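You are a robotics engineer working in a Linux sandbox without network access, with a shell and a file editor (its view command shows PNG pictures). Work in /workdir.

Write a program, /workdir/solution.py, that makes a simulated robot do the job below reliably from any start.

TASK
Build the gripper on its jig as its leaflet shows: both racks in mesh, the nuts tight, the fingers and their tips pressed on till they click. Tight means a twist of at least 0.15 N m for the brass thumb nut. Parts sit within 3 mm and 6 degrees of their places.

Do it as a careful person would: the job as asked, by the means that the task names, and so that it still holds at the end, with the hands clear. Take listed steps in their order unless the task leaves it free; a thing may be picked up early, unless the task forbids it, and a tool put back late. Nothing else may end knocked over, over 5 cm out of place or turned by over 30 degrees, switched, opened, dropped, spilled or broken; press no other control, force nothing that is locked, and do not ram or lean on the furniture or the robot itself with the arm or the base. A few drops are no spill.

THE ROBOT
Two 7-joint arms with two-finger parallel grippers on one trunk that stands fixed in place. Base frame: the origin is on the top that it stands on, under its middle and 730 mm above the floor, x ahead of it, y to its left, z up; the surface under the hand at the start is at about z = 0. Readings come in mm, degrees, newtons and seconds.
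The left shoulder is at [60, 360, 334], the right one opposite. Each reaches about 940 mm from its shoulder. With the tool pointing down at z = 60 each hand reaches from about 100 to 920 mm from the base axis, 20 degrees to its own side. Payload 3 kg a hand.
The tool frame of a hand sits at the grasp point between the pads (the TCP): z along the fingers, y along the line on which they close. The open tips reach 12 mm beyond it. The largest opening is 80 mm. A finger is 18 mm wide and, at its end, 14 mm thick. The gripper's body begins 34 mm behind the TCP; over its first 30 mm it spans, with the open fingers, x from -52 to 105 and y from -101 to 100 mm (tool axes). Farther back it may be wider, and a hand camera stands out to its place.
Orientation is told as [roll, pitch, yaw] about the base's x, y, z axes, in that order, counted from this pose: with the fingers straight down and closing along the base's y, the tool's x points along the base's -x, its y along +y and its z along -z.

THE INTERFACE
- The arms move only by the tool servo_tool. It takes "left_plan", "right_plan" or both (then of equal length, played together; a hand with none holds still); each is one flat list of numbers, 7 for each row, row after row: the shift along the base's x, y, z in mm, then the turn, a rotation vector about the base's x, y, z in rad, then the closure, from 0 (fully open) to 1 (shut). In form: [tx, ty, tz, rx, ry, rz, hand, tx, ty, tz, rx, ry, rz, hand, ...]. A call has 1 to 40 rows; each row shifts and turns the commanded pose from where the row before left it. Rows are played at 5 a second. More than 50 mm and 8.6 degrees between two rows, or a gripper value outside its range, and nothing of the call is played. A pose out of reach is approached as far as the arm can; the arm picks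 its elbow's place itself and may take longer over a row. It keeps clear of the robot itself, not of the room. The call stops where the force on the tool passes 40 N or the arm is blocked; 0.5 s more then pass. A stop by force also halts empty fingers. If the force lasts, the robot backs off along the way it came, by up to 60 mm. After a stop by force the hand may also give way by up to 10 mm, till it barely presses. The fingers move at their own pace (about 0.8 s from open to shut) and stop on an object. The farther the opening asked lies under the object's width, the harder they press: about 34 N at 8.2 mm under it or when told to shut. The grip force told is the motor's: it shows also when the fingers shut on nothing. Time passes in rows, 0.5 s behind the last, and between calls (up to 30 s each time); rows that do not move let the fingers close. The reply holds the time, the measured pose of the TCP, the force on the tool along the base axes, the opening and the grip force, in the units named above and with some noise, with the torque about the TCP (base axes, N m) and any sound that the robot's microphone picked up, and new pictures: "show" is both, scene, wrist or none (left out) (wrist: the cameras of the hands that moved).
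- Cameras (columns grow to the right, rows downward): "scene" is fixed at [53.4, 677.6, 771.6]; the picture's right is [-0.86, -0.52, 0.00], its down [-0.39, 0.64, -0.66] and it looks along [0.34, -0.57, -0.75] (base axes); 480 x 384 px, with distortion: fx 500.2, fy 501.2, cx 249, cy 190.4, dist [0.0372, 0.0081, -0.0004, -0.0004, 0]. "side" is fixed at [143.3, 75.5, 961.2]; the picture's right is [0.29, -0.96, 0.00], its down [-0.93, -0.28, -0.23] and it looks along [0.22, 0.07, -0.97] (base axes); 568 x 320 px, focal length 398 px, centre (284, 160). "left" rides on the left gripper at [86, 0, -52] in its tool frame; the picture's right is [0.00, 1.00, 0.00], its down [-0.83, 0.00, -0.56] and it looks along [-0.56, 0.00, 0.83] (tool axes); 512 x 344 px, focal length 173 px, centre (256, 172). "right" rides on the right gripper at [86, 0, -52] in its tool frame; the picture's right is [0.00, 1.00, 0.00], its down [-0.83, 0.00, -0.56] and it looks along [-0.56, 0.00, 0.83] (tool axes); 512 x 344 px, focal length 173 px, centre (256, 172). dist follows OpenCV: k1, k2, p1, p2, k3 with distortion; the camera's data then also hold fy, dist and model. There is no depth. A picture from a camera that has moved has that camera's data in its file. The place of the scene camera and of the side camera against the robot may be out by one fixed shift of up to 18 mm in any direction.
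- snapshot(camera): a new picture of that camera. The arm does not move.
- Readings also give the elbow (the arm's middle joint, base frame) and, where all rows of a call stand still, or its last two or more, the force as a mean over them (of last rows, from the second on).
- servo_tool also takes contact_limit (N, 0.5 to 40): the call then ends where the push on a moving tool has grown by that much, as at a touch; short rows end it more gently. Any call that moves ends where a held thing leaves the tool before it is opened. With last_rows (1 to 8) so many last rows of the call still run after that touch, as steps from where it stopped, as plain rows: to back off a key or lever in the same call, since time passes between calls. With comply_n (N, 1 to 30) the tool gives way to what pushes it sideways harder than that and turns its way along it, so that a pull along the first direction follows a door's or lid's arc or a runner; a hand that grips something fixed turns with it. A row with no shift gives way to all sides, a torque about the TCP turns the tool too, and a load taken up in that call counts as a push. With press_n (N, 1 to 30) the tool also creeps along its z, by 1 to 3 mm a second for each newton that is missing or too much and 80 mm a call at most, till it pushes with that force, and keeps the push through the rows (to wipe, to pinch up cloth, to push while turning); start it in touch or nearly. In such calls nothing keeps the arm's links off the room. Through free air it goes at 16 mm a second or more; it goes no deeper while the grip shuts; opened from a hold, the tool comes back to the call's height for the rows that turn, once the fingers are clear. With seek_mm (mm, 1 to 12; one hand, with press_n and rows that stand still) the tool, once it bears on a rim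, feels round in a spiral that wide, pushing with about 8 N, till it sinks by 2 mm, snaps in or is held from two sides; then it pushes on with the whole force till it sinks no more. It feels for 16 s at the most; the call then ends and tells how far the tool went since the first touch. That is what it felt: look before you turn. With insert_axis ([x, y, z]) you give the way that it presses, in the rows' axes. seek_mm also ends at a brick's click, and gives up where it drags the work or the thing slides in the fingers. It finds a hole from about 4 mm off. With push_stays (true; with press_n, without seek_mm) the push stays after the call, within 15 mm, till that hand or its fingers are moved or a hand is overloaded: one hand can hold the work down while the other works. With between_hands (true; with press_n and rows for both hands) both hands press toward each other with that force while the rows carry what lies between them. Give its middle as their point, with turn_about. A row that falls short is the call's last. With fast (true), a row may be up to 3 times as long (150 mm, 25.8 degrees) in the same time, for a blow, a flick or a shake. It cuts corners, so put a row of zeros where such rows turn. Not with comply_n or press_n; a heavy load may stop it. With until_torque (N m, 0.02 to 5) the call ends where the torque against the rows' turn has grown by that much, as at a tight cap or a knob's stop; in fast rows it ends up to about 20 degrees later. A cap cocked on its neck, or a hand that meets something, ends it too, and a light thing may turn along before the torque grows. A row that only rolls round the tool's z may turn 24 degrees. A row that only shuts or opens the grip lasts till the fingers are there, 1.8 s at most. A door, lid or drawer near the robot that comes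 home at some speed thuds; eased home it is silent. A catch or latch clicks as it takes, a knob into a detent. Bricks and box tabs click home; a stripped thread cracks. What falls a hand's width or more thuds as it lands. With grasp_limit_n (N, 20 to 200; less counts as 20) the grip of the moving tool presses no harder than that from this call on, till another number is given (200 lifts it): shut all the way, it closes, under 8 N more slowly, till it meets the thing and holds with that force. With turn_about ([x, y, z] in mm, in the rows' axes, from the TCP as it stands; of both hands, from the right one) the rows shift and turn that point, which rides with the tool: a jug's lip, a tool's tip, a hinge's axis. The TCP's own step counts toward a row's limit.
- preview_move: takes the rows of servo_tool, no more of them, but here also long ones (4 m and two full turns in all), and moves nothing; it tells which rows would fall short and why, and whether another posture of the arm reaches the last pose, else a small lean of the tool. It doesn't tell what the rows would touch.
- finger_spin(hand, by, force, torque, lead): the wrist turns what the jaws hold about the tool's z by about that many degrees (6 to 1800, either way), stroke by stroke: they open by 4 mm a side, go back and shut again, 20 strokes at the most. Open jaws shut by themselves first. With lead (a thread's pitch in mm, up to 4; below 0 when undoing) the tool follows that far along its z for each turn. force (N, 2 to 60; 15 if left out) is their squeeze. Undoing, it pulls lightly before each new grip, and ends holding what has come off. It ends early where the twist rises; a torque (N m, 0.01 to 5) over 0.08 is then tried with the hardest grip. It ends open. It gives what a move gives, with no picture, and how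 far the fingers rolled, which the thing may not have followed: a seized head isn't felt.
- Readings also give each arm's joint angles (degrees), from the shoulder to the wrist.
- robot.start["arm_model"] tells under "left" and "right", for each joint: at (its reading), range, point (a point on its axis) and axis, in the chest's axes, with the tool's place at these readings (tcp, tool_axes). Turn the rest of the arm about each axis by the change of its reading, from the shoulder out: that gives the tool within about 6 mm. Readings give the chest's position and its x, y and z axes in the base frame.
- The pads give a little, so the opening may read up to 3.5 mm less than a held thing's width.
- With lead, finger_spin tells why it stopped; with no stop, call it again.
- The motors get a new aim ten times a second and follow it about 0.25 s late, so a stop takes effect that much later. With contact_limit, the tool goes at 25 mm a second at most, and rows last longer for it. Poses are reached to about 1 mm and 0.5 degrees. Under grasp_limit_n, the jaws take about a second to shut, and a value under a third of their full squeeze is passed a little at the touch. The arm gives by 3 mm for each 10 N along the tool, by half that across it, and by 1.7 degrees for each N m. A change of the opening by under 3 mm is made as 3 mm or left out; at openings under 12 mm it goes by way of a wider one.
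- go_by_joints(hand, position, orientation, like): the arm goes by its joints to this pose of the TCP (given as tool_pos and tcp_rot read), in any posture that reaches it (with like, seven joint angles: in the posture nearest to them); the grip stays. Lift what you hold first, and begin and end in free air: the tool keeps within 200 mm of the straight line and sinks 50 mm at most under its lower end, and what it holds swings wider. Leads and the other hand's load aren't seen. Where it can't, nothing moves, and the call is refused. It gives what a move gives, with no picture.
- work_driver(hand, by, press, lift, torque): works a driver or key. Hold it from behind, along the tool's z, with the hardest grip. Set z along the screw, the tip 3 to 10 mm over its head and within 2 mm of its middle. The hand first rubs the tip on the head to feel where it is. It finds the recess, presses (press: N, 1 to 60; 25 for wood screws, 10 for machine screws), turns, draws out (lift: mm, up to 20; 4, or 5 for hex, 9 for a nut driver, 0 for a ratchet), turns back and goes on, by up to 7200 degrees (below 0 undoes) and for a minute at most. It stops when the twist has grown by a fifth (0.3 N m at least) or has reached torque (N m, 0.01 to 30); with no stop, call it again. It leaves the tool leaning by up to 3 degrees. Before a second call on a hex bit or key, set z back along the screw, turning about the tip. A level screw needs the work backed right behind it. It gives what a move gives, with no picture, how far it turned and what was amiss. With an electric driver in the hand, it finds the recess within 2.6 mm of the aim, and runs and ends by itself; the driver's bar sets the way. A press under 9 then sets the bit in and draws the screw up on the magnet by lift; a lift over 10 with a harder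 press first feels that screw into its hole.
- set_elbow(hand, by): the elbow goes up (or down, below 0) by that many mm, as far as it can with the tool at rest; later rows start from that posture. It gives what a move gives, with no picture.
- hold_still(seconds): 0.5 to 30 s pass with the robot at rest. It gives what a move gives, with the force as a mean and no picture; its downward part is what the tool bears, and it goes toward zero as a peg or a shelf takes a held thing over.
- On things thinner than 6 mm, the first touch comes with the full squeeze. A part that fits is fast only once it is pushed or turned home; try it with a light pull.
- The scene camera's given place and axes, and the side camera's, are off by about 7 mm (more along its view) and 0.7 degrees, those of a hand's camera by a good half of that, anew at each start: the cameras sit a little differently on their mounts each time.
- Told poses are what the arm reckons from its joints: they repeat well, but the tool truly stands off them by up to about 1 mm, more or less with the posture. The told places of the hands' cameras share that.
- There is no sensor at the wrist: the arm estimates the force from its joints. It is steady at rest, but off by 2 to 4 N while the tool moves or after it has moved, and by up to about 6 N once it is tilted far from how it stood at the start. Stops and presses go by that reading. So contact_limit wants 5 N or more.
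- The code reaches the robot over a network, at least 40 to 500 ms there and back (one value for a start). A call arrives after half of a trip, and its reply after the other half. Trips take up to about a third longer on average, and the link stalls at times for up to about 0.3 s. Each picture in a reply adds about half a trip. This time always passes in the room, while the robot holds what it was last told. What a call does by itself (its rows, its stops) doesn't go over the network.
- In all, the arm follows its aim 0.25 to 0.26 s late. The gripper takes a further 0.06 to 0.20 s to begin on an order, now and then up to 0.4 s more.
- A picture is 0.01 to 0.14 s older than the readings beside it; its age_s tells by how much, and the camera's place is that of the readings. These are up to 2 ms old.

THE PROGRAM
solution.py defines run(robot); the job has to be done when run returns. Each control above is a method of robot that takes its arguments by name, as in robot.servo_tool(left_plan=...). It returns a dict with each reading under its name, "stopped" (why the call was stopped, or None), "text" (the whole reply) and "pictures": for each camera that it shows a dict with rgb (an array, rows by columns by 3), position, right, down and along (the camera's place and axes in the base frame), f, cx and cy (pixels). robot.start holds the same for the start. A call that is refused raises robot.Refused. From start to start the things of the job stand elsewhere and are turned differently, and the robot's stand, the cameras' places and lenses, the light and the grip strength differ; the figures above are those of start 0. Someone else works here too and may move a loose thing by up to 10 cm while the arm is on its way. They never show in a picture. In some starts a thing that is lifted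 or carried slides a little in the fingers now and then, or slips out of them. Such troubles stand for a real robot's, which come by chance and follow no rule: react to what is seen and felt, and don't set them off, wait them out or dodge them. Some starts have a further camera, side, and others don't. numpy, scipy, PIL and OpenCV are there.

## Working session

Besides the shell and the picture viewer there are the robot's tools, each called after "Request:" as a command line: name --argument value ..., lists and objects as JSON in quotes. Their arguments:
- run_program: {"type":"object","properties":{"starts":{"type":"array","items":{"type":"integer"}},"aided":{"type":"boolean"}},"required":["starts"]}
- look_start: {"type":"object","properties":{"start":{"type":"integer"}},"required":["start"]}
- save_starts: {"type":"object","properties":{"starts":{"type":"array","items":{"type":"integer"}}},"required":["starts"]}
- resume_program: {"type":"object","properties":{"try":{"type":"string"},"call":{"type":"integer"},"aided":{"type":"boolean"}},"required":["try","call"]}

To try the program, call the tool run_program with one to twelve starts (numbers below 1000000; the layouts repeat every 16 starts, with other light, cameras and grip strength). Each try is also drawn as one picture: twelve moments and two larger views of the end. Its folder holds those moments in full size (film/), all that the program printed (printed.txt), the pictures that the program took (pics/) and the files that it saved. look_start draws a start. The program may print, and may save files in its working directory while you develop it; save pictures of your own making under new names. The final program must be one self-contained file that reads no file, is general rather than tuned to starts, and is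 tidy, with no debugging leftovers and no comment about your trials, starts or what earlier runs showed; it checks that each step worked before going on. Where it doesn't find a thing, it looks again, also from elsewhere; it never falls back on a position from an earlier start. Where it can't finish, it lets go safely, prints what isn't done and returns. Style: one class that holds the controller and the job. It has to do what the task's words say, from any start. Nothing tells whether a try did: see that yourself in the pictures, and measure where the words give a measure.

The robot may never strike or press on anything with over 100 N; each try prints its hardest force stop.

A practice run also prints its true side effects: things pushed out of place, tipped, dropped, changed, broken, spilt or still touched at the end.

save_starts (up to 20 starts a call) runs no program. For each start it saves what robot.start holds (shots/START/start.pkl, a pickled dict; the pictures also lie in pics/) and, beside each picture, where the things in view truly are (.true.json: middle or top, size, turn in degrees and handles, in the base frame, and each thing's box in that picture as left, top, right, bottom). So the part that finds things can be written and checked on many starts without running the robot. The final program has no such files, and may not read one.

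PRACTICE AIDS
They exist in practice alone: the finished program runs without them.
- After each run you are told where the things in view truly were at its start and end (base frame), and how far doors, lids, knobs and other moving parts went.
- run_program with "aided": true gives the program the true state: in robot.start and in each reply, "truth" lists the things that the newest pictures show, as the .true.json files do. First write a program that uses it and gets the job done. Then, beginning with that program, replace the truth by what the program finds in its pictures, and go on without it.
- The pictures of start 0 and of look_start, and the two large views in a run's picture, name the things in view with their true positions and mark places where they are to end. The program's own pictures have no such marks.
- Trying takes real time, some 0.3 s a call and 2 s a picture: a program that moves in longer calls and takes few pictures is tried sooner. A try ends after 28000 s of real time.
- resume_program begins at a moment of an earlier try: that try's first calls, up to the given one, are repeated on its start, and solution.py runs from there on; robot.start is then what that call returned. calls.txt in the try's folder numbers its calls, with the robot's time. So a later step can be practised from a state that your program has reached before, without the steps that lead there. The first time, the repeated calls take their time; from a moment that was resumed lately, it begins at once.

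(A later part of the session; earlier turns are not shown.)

```bash
cd /workdir/dev; cat build.sh; wc -l a_geom.py b_parts.py c_vision.py c_search.py d_arm.py d_kinds.py e_motion.py f_job.py x_debug.py; cat f_job.py
```

```text
#!/bin/sh
cd /workdir/dev; cat a_geom.py b_parts.py c_vision.py c_search.py d_arm.py d_kinds.py "$@" > ../solution.py
   163 a_geom.py
    50 b_parts.py
   136 c_vision.py
   147 c_search.py
   194 d_arm.py
   227 d_kinds.py
   372 e_motion.py
   548 f_job.py
    93 x_debug.py
  1930 total

    # ------------------------------------------------------------ planning

    def efforts(self, grips, places, chosen, relief, setting=None, gap=RELEASE, floor=0):
        """What it costs to hold a part at the places by the chosen grips, as an array [hand, place, grip].
        `setting` is the part's kind, if it is to be set down on the bench there."""
        exact = (places[:, None] @ grips.tools[chosen]).reshape(-1, 4, 4)
        tools = eased(setting, places, grips.tools[chosen]).reshape(-1, 4, 4) if setting else exact
        openings = np.tile(np.round(grips.widths[chosen] + gap), len(places))
        costs = np.tile(grips.costs[chosen], len(places)) / 2 + (lean_of(tools) / 60) ** 2 + (lean_of(exact) - lean_of(tools)) / 12
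        for opening in np.unique(openings):
            costs[openings == opening] += crowding(relief, tools[openings == opening], int(opening), floor)
        result = np.full((2, len(places), len(chosen)), np.inf)
        for row, (hand, side) in zip(result, SIDES.items()):
            across = -side * tools[:, 1, 3]
            own = np.where(across < 480, costs + 3 * ramp(across, 300, 480), np.inf)
            own[own < np.inf] += awkwardness(self.arms[hand], relief, tools[own < np.inf], 50)
            row[:, chosen] = own.reshape(len(places), -1)
        return result

    def takes(self, part, relief, chosen=None):
        """What it costs to take the part where it lies, as an array [hand, twin, grip]."""
        kind, floor = part.kind, part.pose[2, 3] * (part.pose[2, 2] > 0.99)
        chosen = np.ones_like(kind.grips.final) if chosen is None else chosen
        change = np.array([0.7 * (hand != self.hand) for hand in SIDES])[:, None, None]
        return self.efforts(kind.grips, part.pose @ kind.twins, chosen, relief, gap=GAP, floor=floor) + change + part.demerits

    def places(self):
        """Where each part is to end, by its step's name."""
        places = {'jig': self.built['jig'].pose}
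        for name, _, seat, offset in self.steps:
            places[name] = places[seat] @ offset
        return places

    def finished(self, heights, count=None):
        """The map with the first `count` steps' parts drawn in at their places, with room to spare."""
        for name, kind, _, _ in self.steps[:count]:
            draw(heights, kind.body, self.places()[name], 7)
        return heights

    def free_places(self, part, rests):
        """Poses in which the part could be set down in the rests, at roomy spots of the mat that lie well apart."""
        room = CELL * cv2.distanceTransform(np.uint8(self.mat & (make_relief(self.heights(part)).bare == 0)), cv2.DIST_L2, 3)
        spots = MAP_CORNER + CELL * (np.moveaxis(np.indices(MAP_SIZE), 0, -1) + 0.5)
        away = np.linalg.norm(spots - self.built['jig'].pose[:2, 3] + [80, 0], axis=2)
        cramped = ramp(np.linalg.norm(np.abs(spots) - np.abs(self.arms['left'].points[0, :2]), axis=2), 260, 160)
        merit = np.where(room > part.body.radius + 10, np.minimum(room, 90) - away / 8 - 50 * cramped, -np.inf)
        found = []
        while len(found) < 7 and merit.max() > -np.inf:
            found.append(spots[np.unravel_index(merit.argmax(), MAP_SIZE)])
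            merit[np.linalg.norm(spots - found[-1], axis=2) < 80] = -np.inf
        return np.array([shift(*spot, 0) @ turn(EZ, a) @ shift(*-apply(rest, part.body.middle)[:2], 0) @ rest
                         for spot in found for a in range(0, 360, 30) for rest in rests]).reshape(-1, 4, 4)

    def plans(self, part, goal):
        """Ways to take the part, best first: straight to its goal, or else to a spot where a better grip is possible."""
        kind, grips, relief = part.kind, part.kind.grips, make_relief(self.heights(part))
        fitting = self.efforts(grips, goal @ kind.twins, grips.final, relief)
        onward = fitting.min(1, keepdims=True)
        for hand, twin, grip in cheapest(self.takes(part, relief, np.isfinite(onward).any((0, 1))) + onward, 5):
            twins = kind.twins[[i for i, in cheapest(fitting[hand, :, grip], 3)]]
            yield make_plan(hand, kind.twins[twin], grips, grip, twins=twins)
        taking, (_, holds, sets) = self.takes(part, relief), usable_grips(kind)
        for _ in range(3):
            yield from self.detours(part, taking, onward, relief)
            fit_for = (holds & np.isfinite(onward).any((0, 1))).any(1)
            onward = np.where(sets[fit_for].any(0), 0, np.inf)[None, None]

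    def detours(self, part, taking, onward, relief):
        """Plans that set the part down elsewhere, judged also by the grips that could follow there."""
        kind, grips = part.kind, part.kind.grips
        rests, holds, sets = usable_grips(kind)
        wanted, first = np.isfinite(onward).any((0, 1)), taking.min(1, keepdims=True)
        shared = sets & np.isfinite(first).any((0, 1)) & (holds & wanted).any(1, keepdims=True)
        places = self.free_places(part, rests[shared.any(1)][:3])
        if not len(places):
            return
        chosen = np.isin(np.arange(len(wanted)), cheapest(np.where(shared.any(0), first.min((0, 1)), np.inf), 24))
        setting = first + self.efforts(grips, places, chosen, relief, kind)
        total, twins = np.full_like(setting, np.inf), kind.twins[::kind.folds // 6 or 1]
        for count, (i,) in enumerate(cheapest(setting.min((0, 2)), 120)):
            then = (self.efforts(grips, places[i] @ twins, wanted, relief, gap=GAP) + onward).min((1, 2))
            total[:, i] = setting[:, i] + np.minimum(then, then[::-1] + 0.7)[:, None]
            if count > 22 and np.isfinite(total).any((0, 2)).sum() > 8:
                break
        for hand, grip in cheapest(total.min(1), 4):
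            yield make_plan(hand, kind.twins[taking[hand, :, grip].argmin()], grips, grip,
                            spots=[places[i] for i, in cheapest(total[hand, :, grip], 6)])

    def rough_plans(self, part):
        """Plans that only get a part out of a corner: they grip it at any angle, and it turns between the pads."""
        grips = rough_grips(part.kind, part.pose)
        costs = self.efforts(grips, part.pose[None], grips.widths < 80 - GAP, make_relief(self.heights(part)), gap=GAP)
        for hand, _, grip in cheapest(costs + np.random.default_rng(part.doubts).random(costs.shape), 6):
            yield make_plan(hand, np.eye(4), grips, grip, rough=True)

    def places_for_held(self):
        """Places where the hand could set down what it holds, best first, and last of all where that came from."""
        part, relief = self.held.part, make_relief(self.heights())
        grip = SimpleNamespace(tools=inverse(self.held.pose)[None], widths=np.array([self.held.width]), costs=np.zeros(1))
        places = self.free_places(part, usable_grips(part.kind)[0])
        if len(places):
            costs = self.efforts(grip, places, np.ones(1, bool), relief, part.kind)[list(SIDES).index(self.hand), :, 0]
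            yield from (places[i] for i, in cheapest(costs, 8))
        yield self.held.source

    # ------------------------------------------------------------ taking and setting down

    def approach(self, tool, height, opening=None):
        """Goes to `height` over the tool pose by way of a second viewpoint. Returns both pictures, or None."""
        wide, low = make_relief(self.with_margin(self.heights())).wide, raised(tool, height)
        for x, y in ((-50, 20), (0, 50), (0, -50), (0, 0)):
            aside = shift(*(tool[:2, :2] @ (x, y)), 35) @ low
            aside = raised(aside, max(0, 14 - clearance(wide, aside[None], self.riders(opening))[0]))
            if aside[2, 3] < low[2, 3] + (120 if x or y else 300) and self.travel(aside, [low, tool], opening):
                views = [self.look()]
                self.check_loose(views[0], tool[:3, 3])
                return views + [self.look()] if self.travel(low) else None
        return None

    def check_loose(self, view, point):
        """Notes the loose parts near the point that are no longer where they were. An empty hand stops for that."""
        for part in self.loose:
            if part.pose is not None and np.linalg.norm(part.pose[:2, 3] - point[:2]) < 200:
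                hiders = self.things(part) + [(TRUNK, np.eye(4))]
                shown = len(visible_edges(part.body, part.pose, view, hiders + [(part.body, part.pose)])[0])
                pull = stiffness([2, 2, 1, 1, 1, 4])
                if shown > 0.35 * len(part.body.points) and fit_pose(part.body.alone, part.pose, [view], pull, (4, 3, 2), hiders)[1] < 0.3:
                    self.lose(part, part.pose[:3, 3])
                    if not self.held:
                        raise Trouble('a %s is not where it was' % part.kind.name)

    def refit(self, part, views):
        """Fits a loose part's pose anew. Raises Trouble if it isn't there."""
        part.pose, agreed = fit_lying(part.kind, part.pose, views, (6, 4, 3, 2, 1.5, 1.5), self.things(part))
        if agreed < least_agreement(part):
            self.lose(part, part.pose[:3, 3])
            raise Trouble('a %s is not where it was' % part.kind.name)

    def study(self, part):
        """Looks closely at what the survey can't tell: how a pinion's teeth stand, which way a tip's socket faces."""
        if part.studied or part.kind.name not in ('pinion', 'tip'):
            return
        middle, relief = apply(part.pose, part.body.middle), make_relief(self.heights())
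        hands = [hand for hand in (self.hand, *SIDES) if self.vantages(hand, relief, middle, 0, 0, 130)]
        self.use(hands[0] if hands else self.hand)
        views = list(self.look_at(middle, [(0, 0, 130)])) or list(self.look_at(middle, [(0, 20, 170), (180, 20, 170)]))
        if not views:
            raise Trouble("the %s can't be seen from near" % part.kind.name)
        if part.kind.name == 'pinion':
            self.refit(part, views)
            part.pose = part.pose @ turn(EZ, tooth_turn(views, part.pose))
        else:
            self.find_socket(part, middle, views)
        part.studied = True

    def find_socket(self, part, middle, views):
        """Turns a tip's pose so that its socket is on the side that looks hollow."""
        about, hiders = shift(*part.body.middle), self.things(part)
        guesses = [part.pose @ about @ turn(EX, a) @ inverse(about) for a in (0, 90, 180, 270)]
        floor = apply(part.pose, part.body.hull)[:, 2].min()
        guesses = [raised(p, floor - apply(p, part.body.hull)[:, 2].min()) for p in guesses]
        fits = sorted((fit_lying(part.kind, p, views, (5, 3, 2, 1.5), hiders) for p in guesses), key=lambda fit: -fit[1])
        if fits[0][1] < least_agreement(part):
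            self.lose(part, middle)
            raise Trouble('a tip is not where it was')
        merits = []
        for p, agreed in fits:
            wishes = [(np.degrees(np.arctan2(-p[1, 2], -p[0, 2])), 48 if p[2, 2] > -0.5 else 5, 120)] * int(p[2, 2] < 0.5)
            seen = [hollowness(view, fit_lying(part.kind, p, [view], (3, 2, 1.5), hiders)[0], hiders)
                    for view in self.look_at(middle, wishes)]
            merits.append(next((one for one in seen if one is not None), 0.003) + 0.003 * agreed)
            if merits[-1] > 0.015:
                break
        part.pose = fits[int(np.argmax(merits))][0]

    def take(self, part, plan):
        """Grips the part and lifts it. False if the arm can't get there. A like grip counts as worse from now on."""
        grips, grip, width = part.kind.grips, plan.grip, plan.width
        alike = ramp(np.sum(grips.tools[:, :3, :3] * grip[:3, :3], axis=(1, 2)), 2.85, 3)
        part.demerits[plan.hand] += (0.6 + part.demerits[plan.hand] / 2) * alike
        self.use(list(SIDES)[plan.hand])
        views = self.approach(part.pose @ plan.twin @ grip, 30, width + GAP)
        if not views:
            return False
        self.refit(part, views)
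        tool = part.pose @ plan.twin @ grip
        if np.linalg.norm(difference(raised(tool, 30), self.tool()) * [1, 1, 1, 40, 40, 40]) > 16:
            raise Trouble('the %s lies otherwise than thought' % part.kind.name)
        self.move(raised(tool, 30))
        self.settle(raised(tool, 30))
        if self.lower(24, 4, 8) or self.lower(self.tool()[2, 3] - tool[2, 3]):
            self.move(raised(self.aim, 1.5))
            if self.tool()[2, 3] > tool[2, 3] + 4:
                raise Trouble('the fingers met something over the %s' % part.kind.name)
        slip = difference(np.eye(4), inverse(self.tool()) @ tool) * [1, 0, 1, 0, 1, 0]
        self.set_opening(0)
        if not (4 if plan.rough else width - 4.5) < self.opening() < width + 2.5:
            self.set_opening(width + GAP)
            raise Trouble("the %s wasn't gripped well" % part.kind.name)
        self.held = SimpleNamespace(part=part, pose=nudged(np.eye(4), slip) @ inverse(grip), width=width,
                                    opening=self.opening(), source=part.pose @ plan.twin, down=-tool[2, :3], rough=plan.rough)
        part.pose, part.misses = None, 0
        self.move(raised(self.aim, 15), 5)
        return True

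    def refit_held(self, view):
        """Fits the held part's pose in the hand anew. Raises Trouble if it has slid too far, or can't be made out."""
        held, to_tool = self.held, inverse(view.tool)
        riding = SimpleNamespace(**{**vars(view), 'camera': to_tool @ view.camera,
                                    'hiders': [(b, to_tool @ p) for b, p in view.hiders[:-1]]})
        group = [(held.part.body, held.pose)]
        ray = unit((apply(held.pose, held.part.body.middle) - riding.camera[:3, 3]) * [1, 0, 1])
        pull = stiffness([0.6, 0.3, 0.1, 0.15, 0.15, 0.4], np.array([np.cross(EY, ray), EY, ray]).T)
        downs = unit(np.array([held.down, -view.tool[2, :3]]) * [1, 0, 1])
        slides = [shift(*far * down) for down in downs[downs @ ray < 0.9] for far in range(4, 22)]
        slide = max(slides, key=lambda p: agreement([edge_equations(group, p, riding, 1.5)]), default=np.eye(4))
        (change, agreed), (slide, better) = (fit_pose(group, p, [riding], pull, (3, 2, 1.5, 1.5), sway=0.02)
                                             for p in (np.eye(4), slide))
        slid = better > max(agreed + 0.08, 0.35)
        held.pose = (slide if slid else change) @ held.pose
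        firm = better > 0.6 and apply(held.pose, held.part.body.hull)[:, 2].min() < (3 if held.part.kind.press else 8)
        if not firm if slid else agreed < 0.3:
            raise Trouble('the %s has slid in the fingers' % held.part.kind.name)

    def release(self):
        """Lets go of the held part where it is."""
        held, self.held = self.held, None
< truncated lines 242-277 >
... assembly has grown to where they are wanted."""
        for part in self.loose:
            count = max(i for i, step in enumerate(self.steps) if step[1] is part.kind)
            if part.pose is not None and self.from_jig(part) < 200:
                if self.takes(part, make_relief(self.finished(self.heights(part), count))).min() == np.inf:
                    yield part

    # ------------------------------------------------------------ fitting

    def refit_assembly(self, views, seat=None, newest=None):
        """Fits all that is built and can't slide as one, and then the seat of the next part and the jaws by themselves."""
        jaws = [part for names in JAWS for part in self.jaw(names)]
        group, pull = self.assembly(newest, *jaws), stiffness([1.5, 1.5, 1.5, 0.3, 0.3, 0.5])
        hiders = [(part.body, part.pose) for part in [newest, *jaws] if part]
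        self.move_assembly(fit_pose(group, self.jig_as_seen[self.hand], views, pull, (3, 2, 1.5, 1.5), hiders)[0])
        if seat and all(seat is not other for other in (self.built['jig'], *jaws)):
            seat.pose, _ = fit_seated(seat, seat.pose, views, self.things(seat))
        for names in JAWS * bool(jaws):
            jaw, places = self.jaw(names), self.places()
            group = [(part.body, inverse(places[names[0]]) @ places[name]) for part, name in zip(jaw, names)]
            p, _ = fit_jaw(group, places[names[0]], jaw[0].pose, views, self.things(*jaw))
            for part, (_, offset) in zip(jaw, group):
                part.pose = p @ offset

    def jaw(self, names):
        """A rack and what sits on it, once the cover holds the racks in."""
        return [self.built[name] for name in names if name in self.built and 'cover' in self.built]

    def slide(self, rack):
        """How far the rack of that name stands from its place, along its length."""
        return (inverse(self.places()[rack]) @ self.built[rack].pose)[0, 3]

    def tool_over(self, place, height):
        return place @ shift(0, 0, height) @ inverse(self.held.pose)

    def height_over(self, place):
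        return (inverse(place) @ self.tool() @ self.held.pose)[2, 3]

    def sink(self, place, height, step):
        """Lowers the held part along its seat's axis to that height. Tells whether it touched before."""
        goal = shift(*place[:3, 2] * min(height - self.height_over(place), -0.1)) @ self.aim
        return bool(self.play(line(self.aim, goal, step), contact_limit=6))

    def push(self, place, force, **options):
        self.play([], 10, press_n=force, insert_axis=(-place[:3, 2]).tolist(), **options)

    def line_up(self, seat, offset, views):
        """Brings the held part just over its place, going by the pictures. Returns that place."""
        entry = self.held.part.kind.entry
        self.refit_held(views[-1])
        self.refit_assembly(views, seat)
        self.move(self.tool_over(seat.pose @ offset, entry + 20), 10)
        if self.sink(seat.pose @ offset, entry + 5, 3):
            raise Trouble('the %s met something over its place' % self.held.part.kind.name)
        self.play([], 2)
        views = [views[0], self.look()]
        self.refit_held(views[-1])
        self.refit_assembly(views, seat)
        self.settle(self.tool_over(seat.pose @ offset, entry + 5))
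        return seat.pose @ offset

    def insert(self, place):
        """Lets the held part down into its place, feeling for the way in where it catches. Tells whether it is in."""
        kind, self.clicked = self.held.part.kind, False
        deep = 7.2 if kind.name == 'nut' else kind.entry - 5 if kind.press else 1.8
        if not any(self.sink(place, height, step) for height, step in ((kind.entry - 3, 1.2), (3, 2.5), (-3.5, 1.2))):
            return self.clicked
        for force, width in ((8, 3), (12, 4))[:1 if kind.press else 2]:
            if self.height_over(place) > deep:
                self.push(place, force, seek_mm=width)
        if not -4.5 < self.height_over(place) <= deep + (kind.name == 'nut'):
            return False
        for force in (kind.press, 30) * bool(kind.press):
            if not self.clicked:
                self.push(place, force)
                self.push(place, 4)
        return self.clicked or not kind.press

    def roll_to(self, angle, **options):
        """Turns the hand about its own axis till its last joint stands at that angle from its middle."""
        arm = self.arms[self.hand]
        now = self.reading[self.hand + '_joint angles'][6] - np.degrees(arm.low[6] + arm.high[6]) / 2
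        by = angle - now * np.sign(arm.axes[6] @ arm.tool[:3, 2])
        count = int(abs(by) / 23) + 1
        return self.play([self.aim @ turn(EZ, by * (i + 1) / count) for i in range(count)], 1, **options)

    def start_thread(self, place):
        """Gives the held nut its first turn. One that has sunk down the stud without meeting a thread is upside down."""
        if self.height_over(place) < 2:
            over = shift(*2 * NUT.middle) @ turn(EX, 180)
            self.held.pose, self.held.source = self.held.pose @ over, self.held.source @ over
            raise Trouble('the nut is upside down')
        self.roll_to(STROKE / 2)

    def reach_over(self, nut):
        """Brings the open fingers over a nut that stands on its stud. False if the arm can't get there."""
        for a in (0, 90, 180, 270):
            views = self.approach(pose(nut.pose[:3, 3] + 18 * EZ) @ turn(EZ, a) @ DOWN, 30, 27)
            if views:
                self.refit(nut, views)
                return True
        return False

    def tighten(self, nut, place):
        """Runs the nut down its stud, and on till the pads have slipped on it for some strokes."""
        height, hard = place[2, 3] + 21.7, 0
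        for stroke in range(20):
            self.set_opening(27)
            self.roll_to(-STROKE / 2)
            upright = Rotation.align_vectors([-place[:3, 2]], [self.aim[:3, 2]])[0].as_matrix() @ self.aim[:3, :3]
            self.settle(pose((*nut.pose[:2, 3], self.tool()[2, 3]), upright))
            rise = height - self.tool()[2, 3]
            if abs(rise) > 0.6 and self.play(line(self.aim, raised(self.aim, rise), 3), contact_limit=8):
                raise Trouble('the fingers met something over the nut')
            self.set_opening(0)
            if self.opening() < 15:
                break
            hard = hard + 1 if 'torque' in str(self.roll_to(STROKE / 2, until_torque=TIGHT)) else 0
            if hard:
                self.roll_to(STROKE / 2)
            if hard >= 4 and stroke >= 10:
                break
        self.set_opening(27)
        self.roll_to(0)
        if not hard:
            raise Trouble("the nut didn't come tight")

    def fit(self, name, seat, offset, twins):
        """Fits the held part on its seat and lets go. False if the arm can't get there or the part won't go in."""
        part = self.held.part
        for twin in [*twins, *twins][:3]:
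            views = self.approach(self.tool_over(seat.pose @ offset @ twin, 0), part.kind.entry + 20)
            if views and self.insert(self.line_up(seat, offset @ twin, views)):
                if part.kind.name == 'nut':
                    self.start_thread(seat.pose @ offset)
                self.release()
                return self.finish(name, part, seat, offset)
            if views:
                self.back_out(part.kind.entry + 10)
                part.studied = False
        return False

    def finish(self, name, part, seat, offset):
        """Tightens the part if it is a nut, lifts the open hand off it and checks it."""
        if part.kind.name == 'nut':
            self.tighten(part, seat.pose @ offset)
        self.back_out()
        self.confirm(name, part, seat, offset)
        return True

    def confirm(self, name, part, seat, offset):
        """Counts the part as built if it is seen to sit on its seat. Else it counts as loose, and Trouble is raised."""
        self.built[name], self.loose = part, [other for other in self.loose if other is not part]
        if not self.sits(part, seat, offset):
            self.loose.append(self.built.pop(name))
            raise Trouble("the %s doesn't sit in its place" % name)

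    def sits(self, part, seat, offset):
        """Looks whether a part sits on its seat, if need be also from elsewhere."""
        views, heights = [], np.arange(0, part.kind.entry + 3, 3)
        around = self.look_at(apply(seat.pose @ offset, part.body.middle), [(bearing, 40, 150) for bearing in (180, 270, 90)])
        for view in chain([self.look()], around):
            views.append(view)
            self.refit_assembly(views, seat, part)
            goal = seat.pose @ offset
            part.pose, agreed = fit_seated(part, goal, views, self.things(part), heights if len(views) > 1 else (0,))
            error = difference(np.eye(4), inverse(goal) @ part.pose)
            if agreed > 0.45 and np.linalg.norm(error[int(part.kind.play[0] > 1):3]) < 2.5:
                return True
        if agreed < 0.35:
            self.lose(part, goal[:3, 3])
        return agreed >= 0.35 and abs(error[2]) < (6 if part.kind.press else 2)

    def centre_jaws(self):
        """Measures where the racks have slid to, and draws one back by its tip. Done when both are in place."""
        middle = apply(self.built['jig'].pose, (0, 0, 100))
        self.refit_assembly(list(self.look_at(middle, [(180, 15, 170), (180, 45, 150)])) or [self.look()])
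        rack, _, tip = max(JAWS, key=lambda names: abs(self.slide(names[0])))
        places, slid = self.places(), self.slide(rack)
        if abs(slid) < 1.5:
            return True
        for a in (0, 180):
            tool = pose(apply(self.built[tip].pose, (0, 0, 16)), (places[tip] @ turn(EZ, a) @ DOWN)[:3, :3])
            if self.travel(raised(tool, 30), [tool], 36):
                self.settle(raised(tool, 30))
                if not self.lower(30, 3):
                    self.set_opening(22)
                    self.play(line(self.aim, shift(*-slid * places[rack][:3, 0]) @ self.aim, 1.5), 2, contact_limit=15)
                self.set_opening(36)
                self.back_out()
                return False
        self.use(next(hand for hand in SIDES if hand != self.hand))
        return False

    # ------------------------------------------------------------ the job

    def persist(self, work, tries):
        """Does the work till it tells that it is done. After a trouble the hand backs out and is emptied."""
        for _ in range(tries):
            try:
                self.free_arm()
                if self.held:
                    self.set_down()
                if self.lost_at is not None:
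                    self.find_again()
                if work():
                    return True
            except (Trouble, self.robot.Refused) as trouble:
                print('Trying again: %s.' % trouble)
                self.back_out()
        return False

    def back_out(self, height=30):
        self.aim = self.tool()
        with suppress(Trouble):
            self.play(line(self.aim, raised(self.aim, height), 10), 2)

    def make_room(self):
        """Moves aside a part that the assembly would hem in. Done when there is none that can be moved."""
        return not any(self.move_aside(part) for part in self.hemmed_in())

    def work_on(self, name, kind, seat, offset):
        """Brings a part of the kind a move nearer to its place. Done when it sits there."""
        if all(part.pose is None for part in self.loose if part.kind is kind):
            self.find_again()
        goal, placed = seat.pose @ offset, [part for part in self.loose if part.pose is not None]
        parts = sorted((part for part in placed if part.kind is kind),
                       key=lambda part: (self.from_jig(part) > 70, part.demerits.max() > 2.5))
        for part in parts:
            off = apply(part.pose, part.body.middle) - apply(goal, part.body.middle)
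            if np.linalg.norm(off * [0.5, 0.5, 1]) < 1.9 and not kind.press and kind.name != 'nut':
                self.confirm(name, part, seat, offset)
                return True
            part.misses += 1
            if part.misses % 3 == 0:
                self.lose(part, part.pose[:3, 3])
                raise Trouble("the %s can't be taken as it seems to lie" % kind.name)
            on_stud = kind.name == 'nut' and np.linalg.norm(off[:2]) < 3.5 and off[2] < 10
            if on_stud and part.misses < 5 and self.reach_over(part):
                return self.finish(name, part, seat, offset)
            self.study(part)
            for plan in chain(self.rough_plans(part) if part.misses > 4 else (), self.plans(part, goal)):
                if self.take(part, plan):
                    if self.fit(name, seat, offset, plan.twins):
                        return True
                    self.set_down(plan.spots)
                    return False
        for part, other in product(parts, placed):
            if 0 < np.linalg.norm(other.pose[:2, 3] - part.pose[:2, 3]) < 150:
                with_it, without = (self.takes(part, make_relief(self.heights(*gone))) for gone in ([part], [part, other]))
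                if np.isfinite(without).sum() > np.isfinite(with_it).sum() and self.move_aside(other):
                    return False
        if any(self.move_aside(part) for part in parts):
            return False
        for part in parts:
            self.lose(part, part.pose[:3, 3])
        raise Trouble('no way to take a %s' % kind.name if parts else 'no %s was found' % kind.name)

    def advance(self):
        """Works on the first step that isn't done. Pinion and racks are checked anew as long as no cover holds them."""
        for name, kind, seat, offset in self.steps:
            if name not in self.built:
                if name == 'second rack' and abs(self.slide('first rack')) > 1.5:
                    offset = offset @ shift(self.slide('first rack'), 0, 0)
                return self.work_on(name, kind, self.built[seat], offset)
            if kind.name in ('pinion', 'rack') and 'first rack' in self.built and 'cover' not in self.built:
                self.confirm(name, self.built[name], self.built[seat], offset)
        return True

    def build(self):
        try:
            self.survey()
            self.persist(self.make_room, 6)
            if all(self.persist(self.advance, 24) for _ in 2 * self.steps):
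                if not self.persist(self.centre_jaws, 8):
                    self.remarks.append('the racks may have slid from their places')
        except (Trouble, self.robot.Refused) as trouble:
            print('Giving up: %s.' % trouble)
        self.persist(lambda: self.park() or True, 2)
        self.remarks += ["the %s isn't fitted" % name for name, *_ in self.steps if name not in self.built]
        print('Not done: %s.' % '; '.join(self.remarks) if self.remarks else 'The gripper is built.')


def run(robot):
    GripperBuilder(robot).build()
```

```bash
cd /workdir/dev; sed -n 238,282p f_job.py; cat e_motion.py
```

```text
                if self.lower(16, 2.5) or self.lower(10, 1.2, 5):
                    self.move(raised(self.aim, 0.5))
                self.release()
                self.back_out()
                foot = part.body.hull[apply(part.pose, part.body.hull)[:, 2].argmin()]
                part.pose = shift(*(apply(part.pose, foot) - apply(place, foot))[:2], 0) @ place
                part.studied &= source[2, :3] @ place[2, :3] > 0.99
                if rough:
                    self.lose(part, part.pose[:3, 3])
                return
        raise Trouble('no place to set the %s down' % part.kind.name)

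    def move_aside(self, part):
        """Takes a part to a spot where it is out of the way, and within reach to the end. Tells whether it did."""
        self.study(part)
        taking, relief = self.takes(part, make_relief(self.heights(part))), make_relief(self.finished(self.heights(part)))
        for plan in chain(self.detours(part, taking, np.zeros_like(part.demerits), relief), self.rough_plans(part)):
            if self.take(part, plan):
                self.set_down(plan.spots)
                return True
        return False

    def from_jig(self, part):
        return np.linalg.norm(part.pose[:2, 3] - self.built['jig'].pose[:2, 3])

    def hemmed_in(self):
        """The loose parts that no hand could take once the assembly has grown to where they are wanted."""
        for part in self.loose:
            count = max(i for i, step in enumerate(self.steps) if step[1] is part.kind)
            if part.pose is not None and self.from_jig(part) < 200:
                if self.takes(part, make_relief(self.finished(self.heights(part), count))).min() == np.inf:
                    yield part

    # ------------------------------------------------------------ fitting

    def refit_assembly(self, views, seat=None, newest=None):
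        """Fits all that is built and can't slide as one, and then the seat of the next part and the jaws by themselves."""
        jaws = [part for names in JAWS for part in self.jaw(names)]
        group, pull = self.assembly(newest, *jaws), stiffness([1.5, 1.5, 1.5, 0.3, 0.3, 0.5])
        hiders = [(part.body, part.pose) for part in [newest, *jaws] if part]
        self.move_assembly(fit_pose(group, self.jig_as_seen[self.hand], views, pull, (3, 2, 1.5, 1.5), hiders)[0])
        if seat and all(seat is not other for other in (self.built['jig'], *jaws)):
            seat.pose, _ = fit_seated(seat, seat.pose, views, self.things(seat))
        for names in JAWS * bool(jaws):
            jaw, places = self.jaw(names), self.places()


# ---------------------------------------------------------------- the controller and the job

PARKED = {'left': shift(330, 640, 380) @ turn(EZ, 30) @ DOWN, 'right': shift(350, -520, 380) @ turn(EZ, -30) @ DOWN}
SURVEY = [(430, 520, 0, 25), (430, 320, 0, 25), (430, 120, 0, 25), (430, -80, 0, 25),
          (200, -110, 0, 34), (220, 100, 0, 34), (250, 300, 0, 34), (220, 500, 20, 34)]
UNSEEN = body([box(0, 900, -800, 900, 0, 70), prism(rectangle(485, 900, -800, 900), 0, 265, rectangle(625, 900, -800, 900))], 2000)
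JAWS = [[side + name for name in (' rack', ' finger', ' tip')] for side in ('first', 'second')]
GAP, RELEASE = 9, 7
TIGHT, STROKE = 0.15, 274


class Trouble(Exception):
    """A step didn't work."""


class GripperBuilder:
    """Builds the gripper on its jig, part by part."""

    def __init__(self, robot):
        self.robot, self.reading = robot, robot.start
        chest = np.array(robot.start['chest position'], float)
        self.arms = {hand: make_arm(robot.start['arm_model'][hand], chest) for hand in SIDES}
        self.lens = inverse(self.tool('left')) @ told_place(robot.start['pictures']['left'])
        self.hand, self.aim, self.closure = 'left', self.tool('left'), 0.0
        self.mounts, self.jig_as_seen, self.remarks, self.trail, self.fixtures = {}, {}, [], [], []
        self.steps = make_steps()
        self.loose = [SimpleNamespace(kind=kind, body=kind.body, pose=None, studied=False, doubts=0, misses=0,
                                      demerits=np.zeros((2, 1, len(kind.grips.tools)))) for _, kind, _, _ in self.steps]
        self.built, self.held, self.lost_at, self.clicked, self.searches = {}, None, None, False, 0
        self.ground, self.mat = np.zeros(MAP_SIZE, np.float32), np.zeros(MAP_SIZE, bool)
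        draw(self.ground, UNSEEN, np.eye(4), 4)

    # ------------------------------------------------------------ readings and plain moves

    def tool(self, hand=None):
        hand = hand or self.hand
        turned = Rotation.from_euler('xyz', self.reading[hand + '_tcp_rot'], degrees=True).as_matrix()
        return pose(self.reading[hand + '_tool_pos'], turned) @ DOWN

    def opening(self):
        return self.reading[self.hand + '_gripper_width']

    def play(self, path, rest=0, **options):
        """Plays the poses as rows, then `rest` still ones. Returns why the arm stopped early, or None."""
        path = list(path) + [path[-1] if len(path) else self.aim] * rest
        for i in range(0, len(path), 40):
            rows = plan_rows(self.aim, path[i:i + 40], self.closure)
            self.reading = self.robot.servo_tool(**{self.hand + '_plan': rows}, **options)
            stopped = 'out of reach' if 'out of reach' in self.reading['text'] else self.reading['stopped']
            self.aim = self.tool() if stopped or 'press_n' in options else path[i:i + 40][-1]
            self.clicked |= 'snap' in self.reading['text'] or 'click' in self.reading['text']
            if self.held and self.opening() < self.held.opening - 4:
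                part, self.held = self.held.part, None
                self.lose(part, self.aim[:3, 3])
                raise Trouble('the %s slipped out of the fingers' % part.kind.name)
            if stopped:
                return stopped
        return None

    def lose(self, part, point):
        """Notes that a part has to be looked for, and round which point of the bench."""
        part.pose, part.doubts, self.lost_at = None, part.doubts + 1, point * [1, 1, 0]

    def move(self, goal, step=20):
        if self.play(line(self.aim, goal, step, step / 5), 2):
            raise Trouble('the arm was stopped on its way')

    def settle(self, goal):
        """Brings the tool's reading onto the goal by aiming past it."""
        for _ in range(4):
            error = difference(self.tool(), goal)
            if np.linalg.norm(error[:2]) < 0.25 and np.degrees(np.linalg.norm(error[3:])) < 0.3:
                return
            self.move(nudged(self.aim, error), 10)

    def lower(self, depth, step=1.5, limit=6):
        """Goes straight down. Tells whether something was touched."""
        return depth > 0 and bool(self.play(line(self.aim, raised(self.aim, -depth), step), contact_limit=limit))

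    def set_opening(self, width):
        self.closure = float(np.clip(1 - width / 80, 0, 1))
        self.play([], 2)

    def in_reach(self, path):
        path = path[::-1][::len(path) // 40 + 1][::-1]
        try:
            reply = self.robot.preview_move(**{self.hand + '_plan': plan_rows(self.aim, path, self.closure)})
        except self.robot.Refused:
            return False
        return 'fall short' not in reply['text']

    def things(self, *without):
        """All that stands on the bench, as (body, pose)."""
        return self.fixtures + [(t.body, t.pose) for t in [*self.built.values(), *self.loose]
                                if t.pose is not None and all(t is not other for other in without)]

    def heights(self, *without):
        heights = self.ground.copy()
        for b, p in self.things(*without):
            draw(heights, b, p, 1)
        return heights

    def with_margin(self, heights):
        """An empty hand keeps over the height of the parts everywhere, since someone may have moved one."""
        return heights if self.held else np.maximum(heights, 55)

    def riders(self, opening=None):
        """Points on what the hand holds and on the hand, while it goes over to that opening; in tool axes."""
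        points = hand_points(*np.unique(np.linspace(self.opening(), opening or self.opening(), 3).round()))
        if not self.held:
            return points
        b = self.held.part.body
        return np.r_[points, apply(self.held.pose, np.r_[b.points, b.hull])]

    def routes(self, goal, points):
        """Ways to the goal, as their corners: up, across at a height that clears the bench, and down."""
        arm, start = self.arms[self.hand], self.aim
        relief = make_relief(self.with_margin(self.heights()))
        now, (end,) = np.radians(self.reading[self.hand + '_joint angles']), postures(arm, goal[None])[0]
        count = int(max(np.abs(end - now).max() / 0.1, np.linalg.norm(goal[:3, 3] - start[:3, 3]) / 12)) + 2
        shares = np.linspace(0, 1, count)[:, None]
        seeds = now + shares * (end - now)
        arc = forward(arm, seeds)[2]
        first, last = difference(arc[0], start), difference(arc[-1], goal)
        arc = np.array([nudged(p, (1 - s) * first + s * last) for p, s in zip(arc, shares)])
        chord = start[:3, 3] + shares * (goal[:3, 3] - start[:3, 3])
        for bow, bulge in ((0, 0), (1, 0), (1, 70), (0, 150)):
            swing = arc.copy()
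            swing[:, :2, 3] = chord[:, :2] + bow * (arc[:, :2, 3] - chord[:, :2])
            swing[:, 0, 3] += bulge * 4 * shares[:, 0] * (1 - shares[:, 0])
            swing[:, 2, 3] = chord[:, 2]
            joints, reached = solve(arm, swing, seeds, 12)
            room = np.minimum(clearance(relief.wide, swing, points) - (24 if self.held else 14),
                              wrist_clearance(relief.wrist, arm, joints) - 10)
            swing[:, 2, 3] = upper_hull(chord[:, 2] - np.minimum(room, 0))
            joints, reached = solve(arm, swing, joints, 12)
            if reached[1:].all() and swing[:, 2, 3].max() < 480 and joints[:, 3].max() < max(np.radians(170), now[3] + 0.02):
                bends = np.abs(np.diff(swing[:, 2, 3], 2, prepend=0, append=0)) > 1
                yield [*swing[bends | (np.arange(count) % 3 == 0)], goal]

    def travel(self, goal, onward=(), opening=None):
        """Goes to the goal clear of all on the bench, if it and the poses onward are in reach. Tells whether it went.
        The fingers go to the opening once they are clear."""
        self.aim = self.tool()
        for corners in self.routes(goal, self.riders(opening)):
            if self.in_reach([*corners, *onward]):
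                if opening and abs(opening - self.opening()) > 2 and corners[0][2, 3] > self.aim[2, 3] + 1:
                    self.move(corners[0])
                self.closure = 1 - opening / 80 if opening else self.closure
                self.trail = self.trail[-12:] + corners[:-1]
                steps = [(20, 6)] + [(40, 8)] * (len(corners) - 2) + [(15, 4)]
                if self.play([p for a, b, step in zip([self.aim] + corners, corners, steps) for p in line(a, b, *step)], 2):
                    raise Trouble('the arm was stopped on its way')
                return True
        return False

    def use(self, hand):
        """Parks the hand at work if it is another, and makes sure that the new one's camera is known."""
        if hand != self.hand:
            self.park()
            self.hand, self.aim, self.closure, self.trail = hand, self.tool(hand), 0.0, []
        if hand not in self.mounts and self.built:
            self.calibrate()

    def free_arm(self):
        """Goes back the way it came for as long as the arm has no way to its parking place."""
        while self.trail and not any(map(self.in_reach, self.routes(PARKED[self.hand], self.riders()))):
            self.move(self.trail.pop())

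    def park(self):
        self.free_arm()
        if not self.travel(PARKED[self.hand], opening=None if self.held else 80):
            raise Trouble('no way to park the %s arm' % self.hand)

    # ------------------------------------------------------------ looking

    def look(self):
        picture = self.robot.snapshot(camera=self.hand)['pictures'][self.hand]
        view = make_view(picture, self.mounts.get(self.hand, np.eye(4)), self.tool(), self.opening())
        if self.held:
            view.hiders.append((self.held.part.body, view.tool @ self.held.pose))
        return view

    def vantages(self, hand, relief, point, bearing, slant, distance):
        """Tool poses, best first, from which the camera sees the point at about that bearing, slant and distance."""
        tools, costs = [], []
        for yaw, lean, farther, off in product(range(0, 360, 20), (-20, 0, 20, 40), (0, 45, 100), (0, -25, 25)):
            ray = apply(turn(EZ, bearing + off) @ turn(EY, slant), -EZ)
            turned = turn(EZ, bearing + yaw) @ turn(EY, lean) @ DOWN
            right, down, along = ray @ (turned @ self.lens)[:3, :3]
            if abs(right) < 0.8 * along and -0.7 * along < down < (0.4 - abs(right)) * along:
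                tools.append(pose(point - (distance + farther) * ray - apply(turned, self.lens[:3, 3]), turned[:3, :3]))
                costs.append(farther / 60 + abs(off) / 50 + abs(lean) / 60 + abs(right) + 0.5 * max(-down - 0.2, 0))
        tools = np.array(tools)
        roomy = SimpleNamespace(bare=relief.wide, tight=relief.wide, wide=relief.wide)
        costs = np.array(costs) + crowding(roomy, raised(tools, -15), 80, 15)
        tools, costs = tools[costs < np.inf], costs[costs < np.inf]
        costs += 3 * awkwardness(self.arms[hand], relief, tools, 0)
        return [tools[i] for i in np.argsort(costs)[:4] if costs[i] < np.inf]

    def look_at(self, point, wishes):
        """Pictures of the point from each (bearing, slant, distance) that the arm can get to, one by one."""
        relief = make_relief(self.heights())
        for wish in wishes:
            if any(self.travel(tool, [raised(tool, 50)], 80) for tool in self.vantages(self.hand, relief, point, *wish)):
                yield self.look()

    def assembly(self, *without):
        return [(t.body, inverse(self.built['jig'].pose) @ t.pose) for t in self.built.values()
                if all(t is not other for other in without)]

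    def move_assembly(self, jig):
        change = jig @ np.linalg.inv(self.built['jig'].pose)
        for thing in self.built.values():
            thing.pose = change @ thing.pose

    def calibrate(self):
        """Finds how the camera truly sits on the hand, from pictures of the jig taken all round it."""
        jig = self.built['jig'].pose
        wishes = [(180, 10, 210), (250, 40, 170), (310, 25, 150), (180, 45, 150), (110, 40, 170), (50, 25, 150)]
        views = list(self.look_at(apply(jig, (0, 0, 40)), wishes))
        guesses = product(range(-8, 9, 4), range(-8, 9, 4), (-9, 0, 9)) if len(views) > 2 else ()
        fits = [fit_mount(self.assembly(), jig, views, shift(*guess)) for guess in guesses]
        jig, mount, agreed = max(fits, key=lambda fit: fit[2], default=(None, None, 0))
        if agreed < 0.4:
            raise Trouble("the %s hand's pictures don't show the jig as expected" % self.hand)
        self.mounts[self.hand], self.jig_as_seen[self.hand] = mount, jig
        self.move_assembly(jig)

    def sweep(self, offset, height):
        """Pictures of the whole bench from above."""
        views = []
        for x, y, yaw, lean in SURVEY:
            turned = turn(EZ, yaw) @ turn(EY, lean) @ DOWN
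            eye = np.array([x + offset[0], y + offset[1], height])
            if self.travel(pose(eye - apply(turned, self.lens[:3, 3]), turned[:3, :3]), opening=4):
                views.append(self.look())
        return views

    def survey(self):
        """Finds the jig, the leaflet's stand and the parts, and maps the bench."""
        self.hand, self.aim = 'right', self.tool('right')
        self.use('left')
        views = []
        for offset, height in (((0, 0), 280), ((-30, 70), 330)):
            views += self.sweep(offset, height)
            if not self.built:
                self.find_jig(views)
            if self.built:
                self.use('left')
                for view in views:
                    view.camera = view.told @ self.mounts['left']
                volume = self.bench_volume(views)
                self.find_parts(volume, views)
                if not self.missing():
                    break
        if not self.built:
            raise Trouble("the jig wasn't found")
        self.map_bench(volume, views)

    def find_jig(self, views):
        places = search(make_volume(views, (150, -300), (600, 600)), make_template(JIG, np.eye(4)), 'any', 180, 3)
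        fits = [(score, *fit_pose(JIG.alone, p, views, stiffness([8, 8, 1, 0.3, 0.3, 5]), sway=2)) for score, p in places]
        score, p, _ = max(fits, key=lambda fit: fit[0] + fit[2], default=(0, None, 0))
        if score > 0.7:
            self.built['jig'] = SimpleNamespace(body=JIG, pose=p)

    def bench_volume(self, views):
        x, y = self.built['jig'].pose[:2, 3]
        return make_volume(views, (0, max(y - 450, -780)), (x + 230, min(y + 370, 940)))

    def is_vacant(self, kind, p):
        """Whether a part could lie at p: on the job's side of the bench, and in no known thing."""
        points = apply(p, kind.body.points)
        return p[1, 3] > self.built['jig'].pose[1, 3] - 345 and all(
            np.mean(depth_outside(b, apply(inverse(q), points)) < 3) < 0.3 for b, q in self.things())

    def find_parts(self, volume, views):
        """Gives a place to the loose parts that have none, where the pictures show one of their kind as it is laid out."""
        kinds = {part.kind.name: part.kind for part in self.missing()}.values()
        found = [(*one, kind) for kind in kinds for one in sightings(volume, views, kind, kind.rests[:1])]
        for merit, agreed, p, kind in sorted(found, key=lambda one: -one[0]):
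            part = next((part for part in self.missing() if part.kind is kind), None)
            if part and merit > 1.05 and agreed > 0.4 and self.is_vacant(kind, p):
                part.pose = p
                self.fixtures += [(BLOCK, p)] * (kind.name == 'cover' and int(p[2, 3] > BLOCK_HEIGHT - 3))

    def map_bench(self, volume, views):
        """Replaces the cautious first map by what was seen. The neighbour's side and the partition get a wide berth."""
        stand = find_leaflet(volume, views)
        if stand is None:
            raise Trouble("the leaflet's stand wasn't found")
        self.ground[:] = 0
        self.fixtures.append((LEAFLET, stand))
        beside = shift(*self.built['jig'].pose[:2, 3], 0)
        draw(self.ground, SURROUNDINGS, beside)
        piece, own_side = volume.piece, volume.spots[..., 1] > beside[1, 3] - 280
        known = make_relief(self.heights()).bare[piece]
        self.ground[piece] = np.maximum(self.ground[piece], strange_heights(volume, known))
        self.mat[piece] = ((volume.filled[0] < 0.5) | (widened(known, 8) > 0)) & own_side

    def missing(self):
        return [part for part in self.loose if part.pose is None]

    def find_again(self):
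        """Looks for the parts without a place: round where one was lost, on the assembly, and all over the bench."""
        point, self.lost_at = self.lost_at, None
        if self.missing() and point is not None:
            self.find_on_bench(list(self.look_at(point, [(180, 5, 260), (270, 30, 250), (90, 30, 250), (180, 35, 230)])), 1.05)
        if self.missing() and self.searches < 6:
            self.find_on_assembly()
        if self.missing() and self.searches < 6:
            self.use('left')
            self.searches += 1
            offset, height = apply(turn(EZ, 130 * self.searches), (0, 40, 0)), 260 + 35 * (self.searches % 3)
            self.find_on_bench(self.sweep(offset, height), max(1.05 - 0.2 * self.searches, 0.5))
        self.searches *= bool(self.missing())

    def find_on_bench(self, views, least):
        """Finds missing parts among what the views show besides the known things, and checks them from near.
        One that the survey took for a strange thing is wiped off the bench's map."""
        volume, known = self.bench_volume(views), trunk_maps()[0].copy()
        for b, p in self.things():
            draw(known, b, p)
        for shown in volume.colour.values():
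            shown *= known[volume.piece] == 0
        for part in self.missing():
            found = sightings(volume, views, part.kind, part.kind.rests)
            spots, new = [], not part.doubts
            for merit, _, p in found:
                middle = apply(p, part.body.middle)
                if merit > least and self.is_vacant(part.kind, p) and all(np.linalg.norm(middle - spot) > 30 for spot in spots):
                    spots.append(middle)
                    part.pose, part.studied = p, False
                    self.tell_rest(part, least_agreement(part) if merit > 1.05 else 0.5)
                if part.pose is not None or len(spots) > 2:
                    break
            if part.pose is not None and new:
                shadow = np.zeros_like(self.ground)
                draw(shadow, part.body, part.pose, 8)
                self.ground[shadow > 0] = 0

    def find_on_assembly(self):
        middle = apply(self.built['jig'].pose, (0, 0, 60))
        views = list(self.look_at(middle, [(180, 40, 205), (270, 40, 205), (90, 40, 205), (0, 20, 210), (225, 15, 200)]))
        if len(views) < 3:
            return
        self.refit_assembly(views)
        for part in self.missing():
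            p, agreed = fit_tumbled(part.kind, views, middle, 100, self.things())
            if agreed > max(0.6 - 0.02 * self.searches, 0.5):
                part.pose, part.studied = p, False

    def tell_rest(self, part, least):
        """Tells from near on which side a part has come to lie, or how it leans on something."""
        middle, kind, hiders = apply(part.pose, part.body.middle), part.kind, self.things(part)
        views = list(self.look_at(middle, [(180, 45, 140), (270, 45, 140), (90, 45, 140), (0, 10, 140)]))
        if len(views) > 1:
            volume, starts = make_volume(views, middle[:2] - 90, middle[:2] + 90), [part.pose]
            starts += [p for _, p in likely_poses(volume, kind, kind.rests, 3)
                       if np.linalg.norm(apply(p, part.body.middle)[:2] - middle[:2]) < 20]
            fits = [fit_lying(kind, p, views, (5, 3, 2, 1.5), hiders) for p in starts]
            glint = 0.14 * (kind.name == 'nut')    # a nut's collar is lost in its shine when it faces up
            part.pose, agreed = max(fits, key=lambda fit: fit[1] - glint * (fit[0][2, 2] > 0.9))
            leaning, better = fit_tumbled(kind, views, middle, 70, hiders) if agreed < 0.62 else (None, 0)
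            if better > max(agreed + 0.11, 0.55):
                part.pose = leaning
            elif agreed < least:
                self.lose(part, middle)
```

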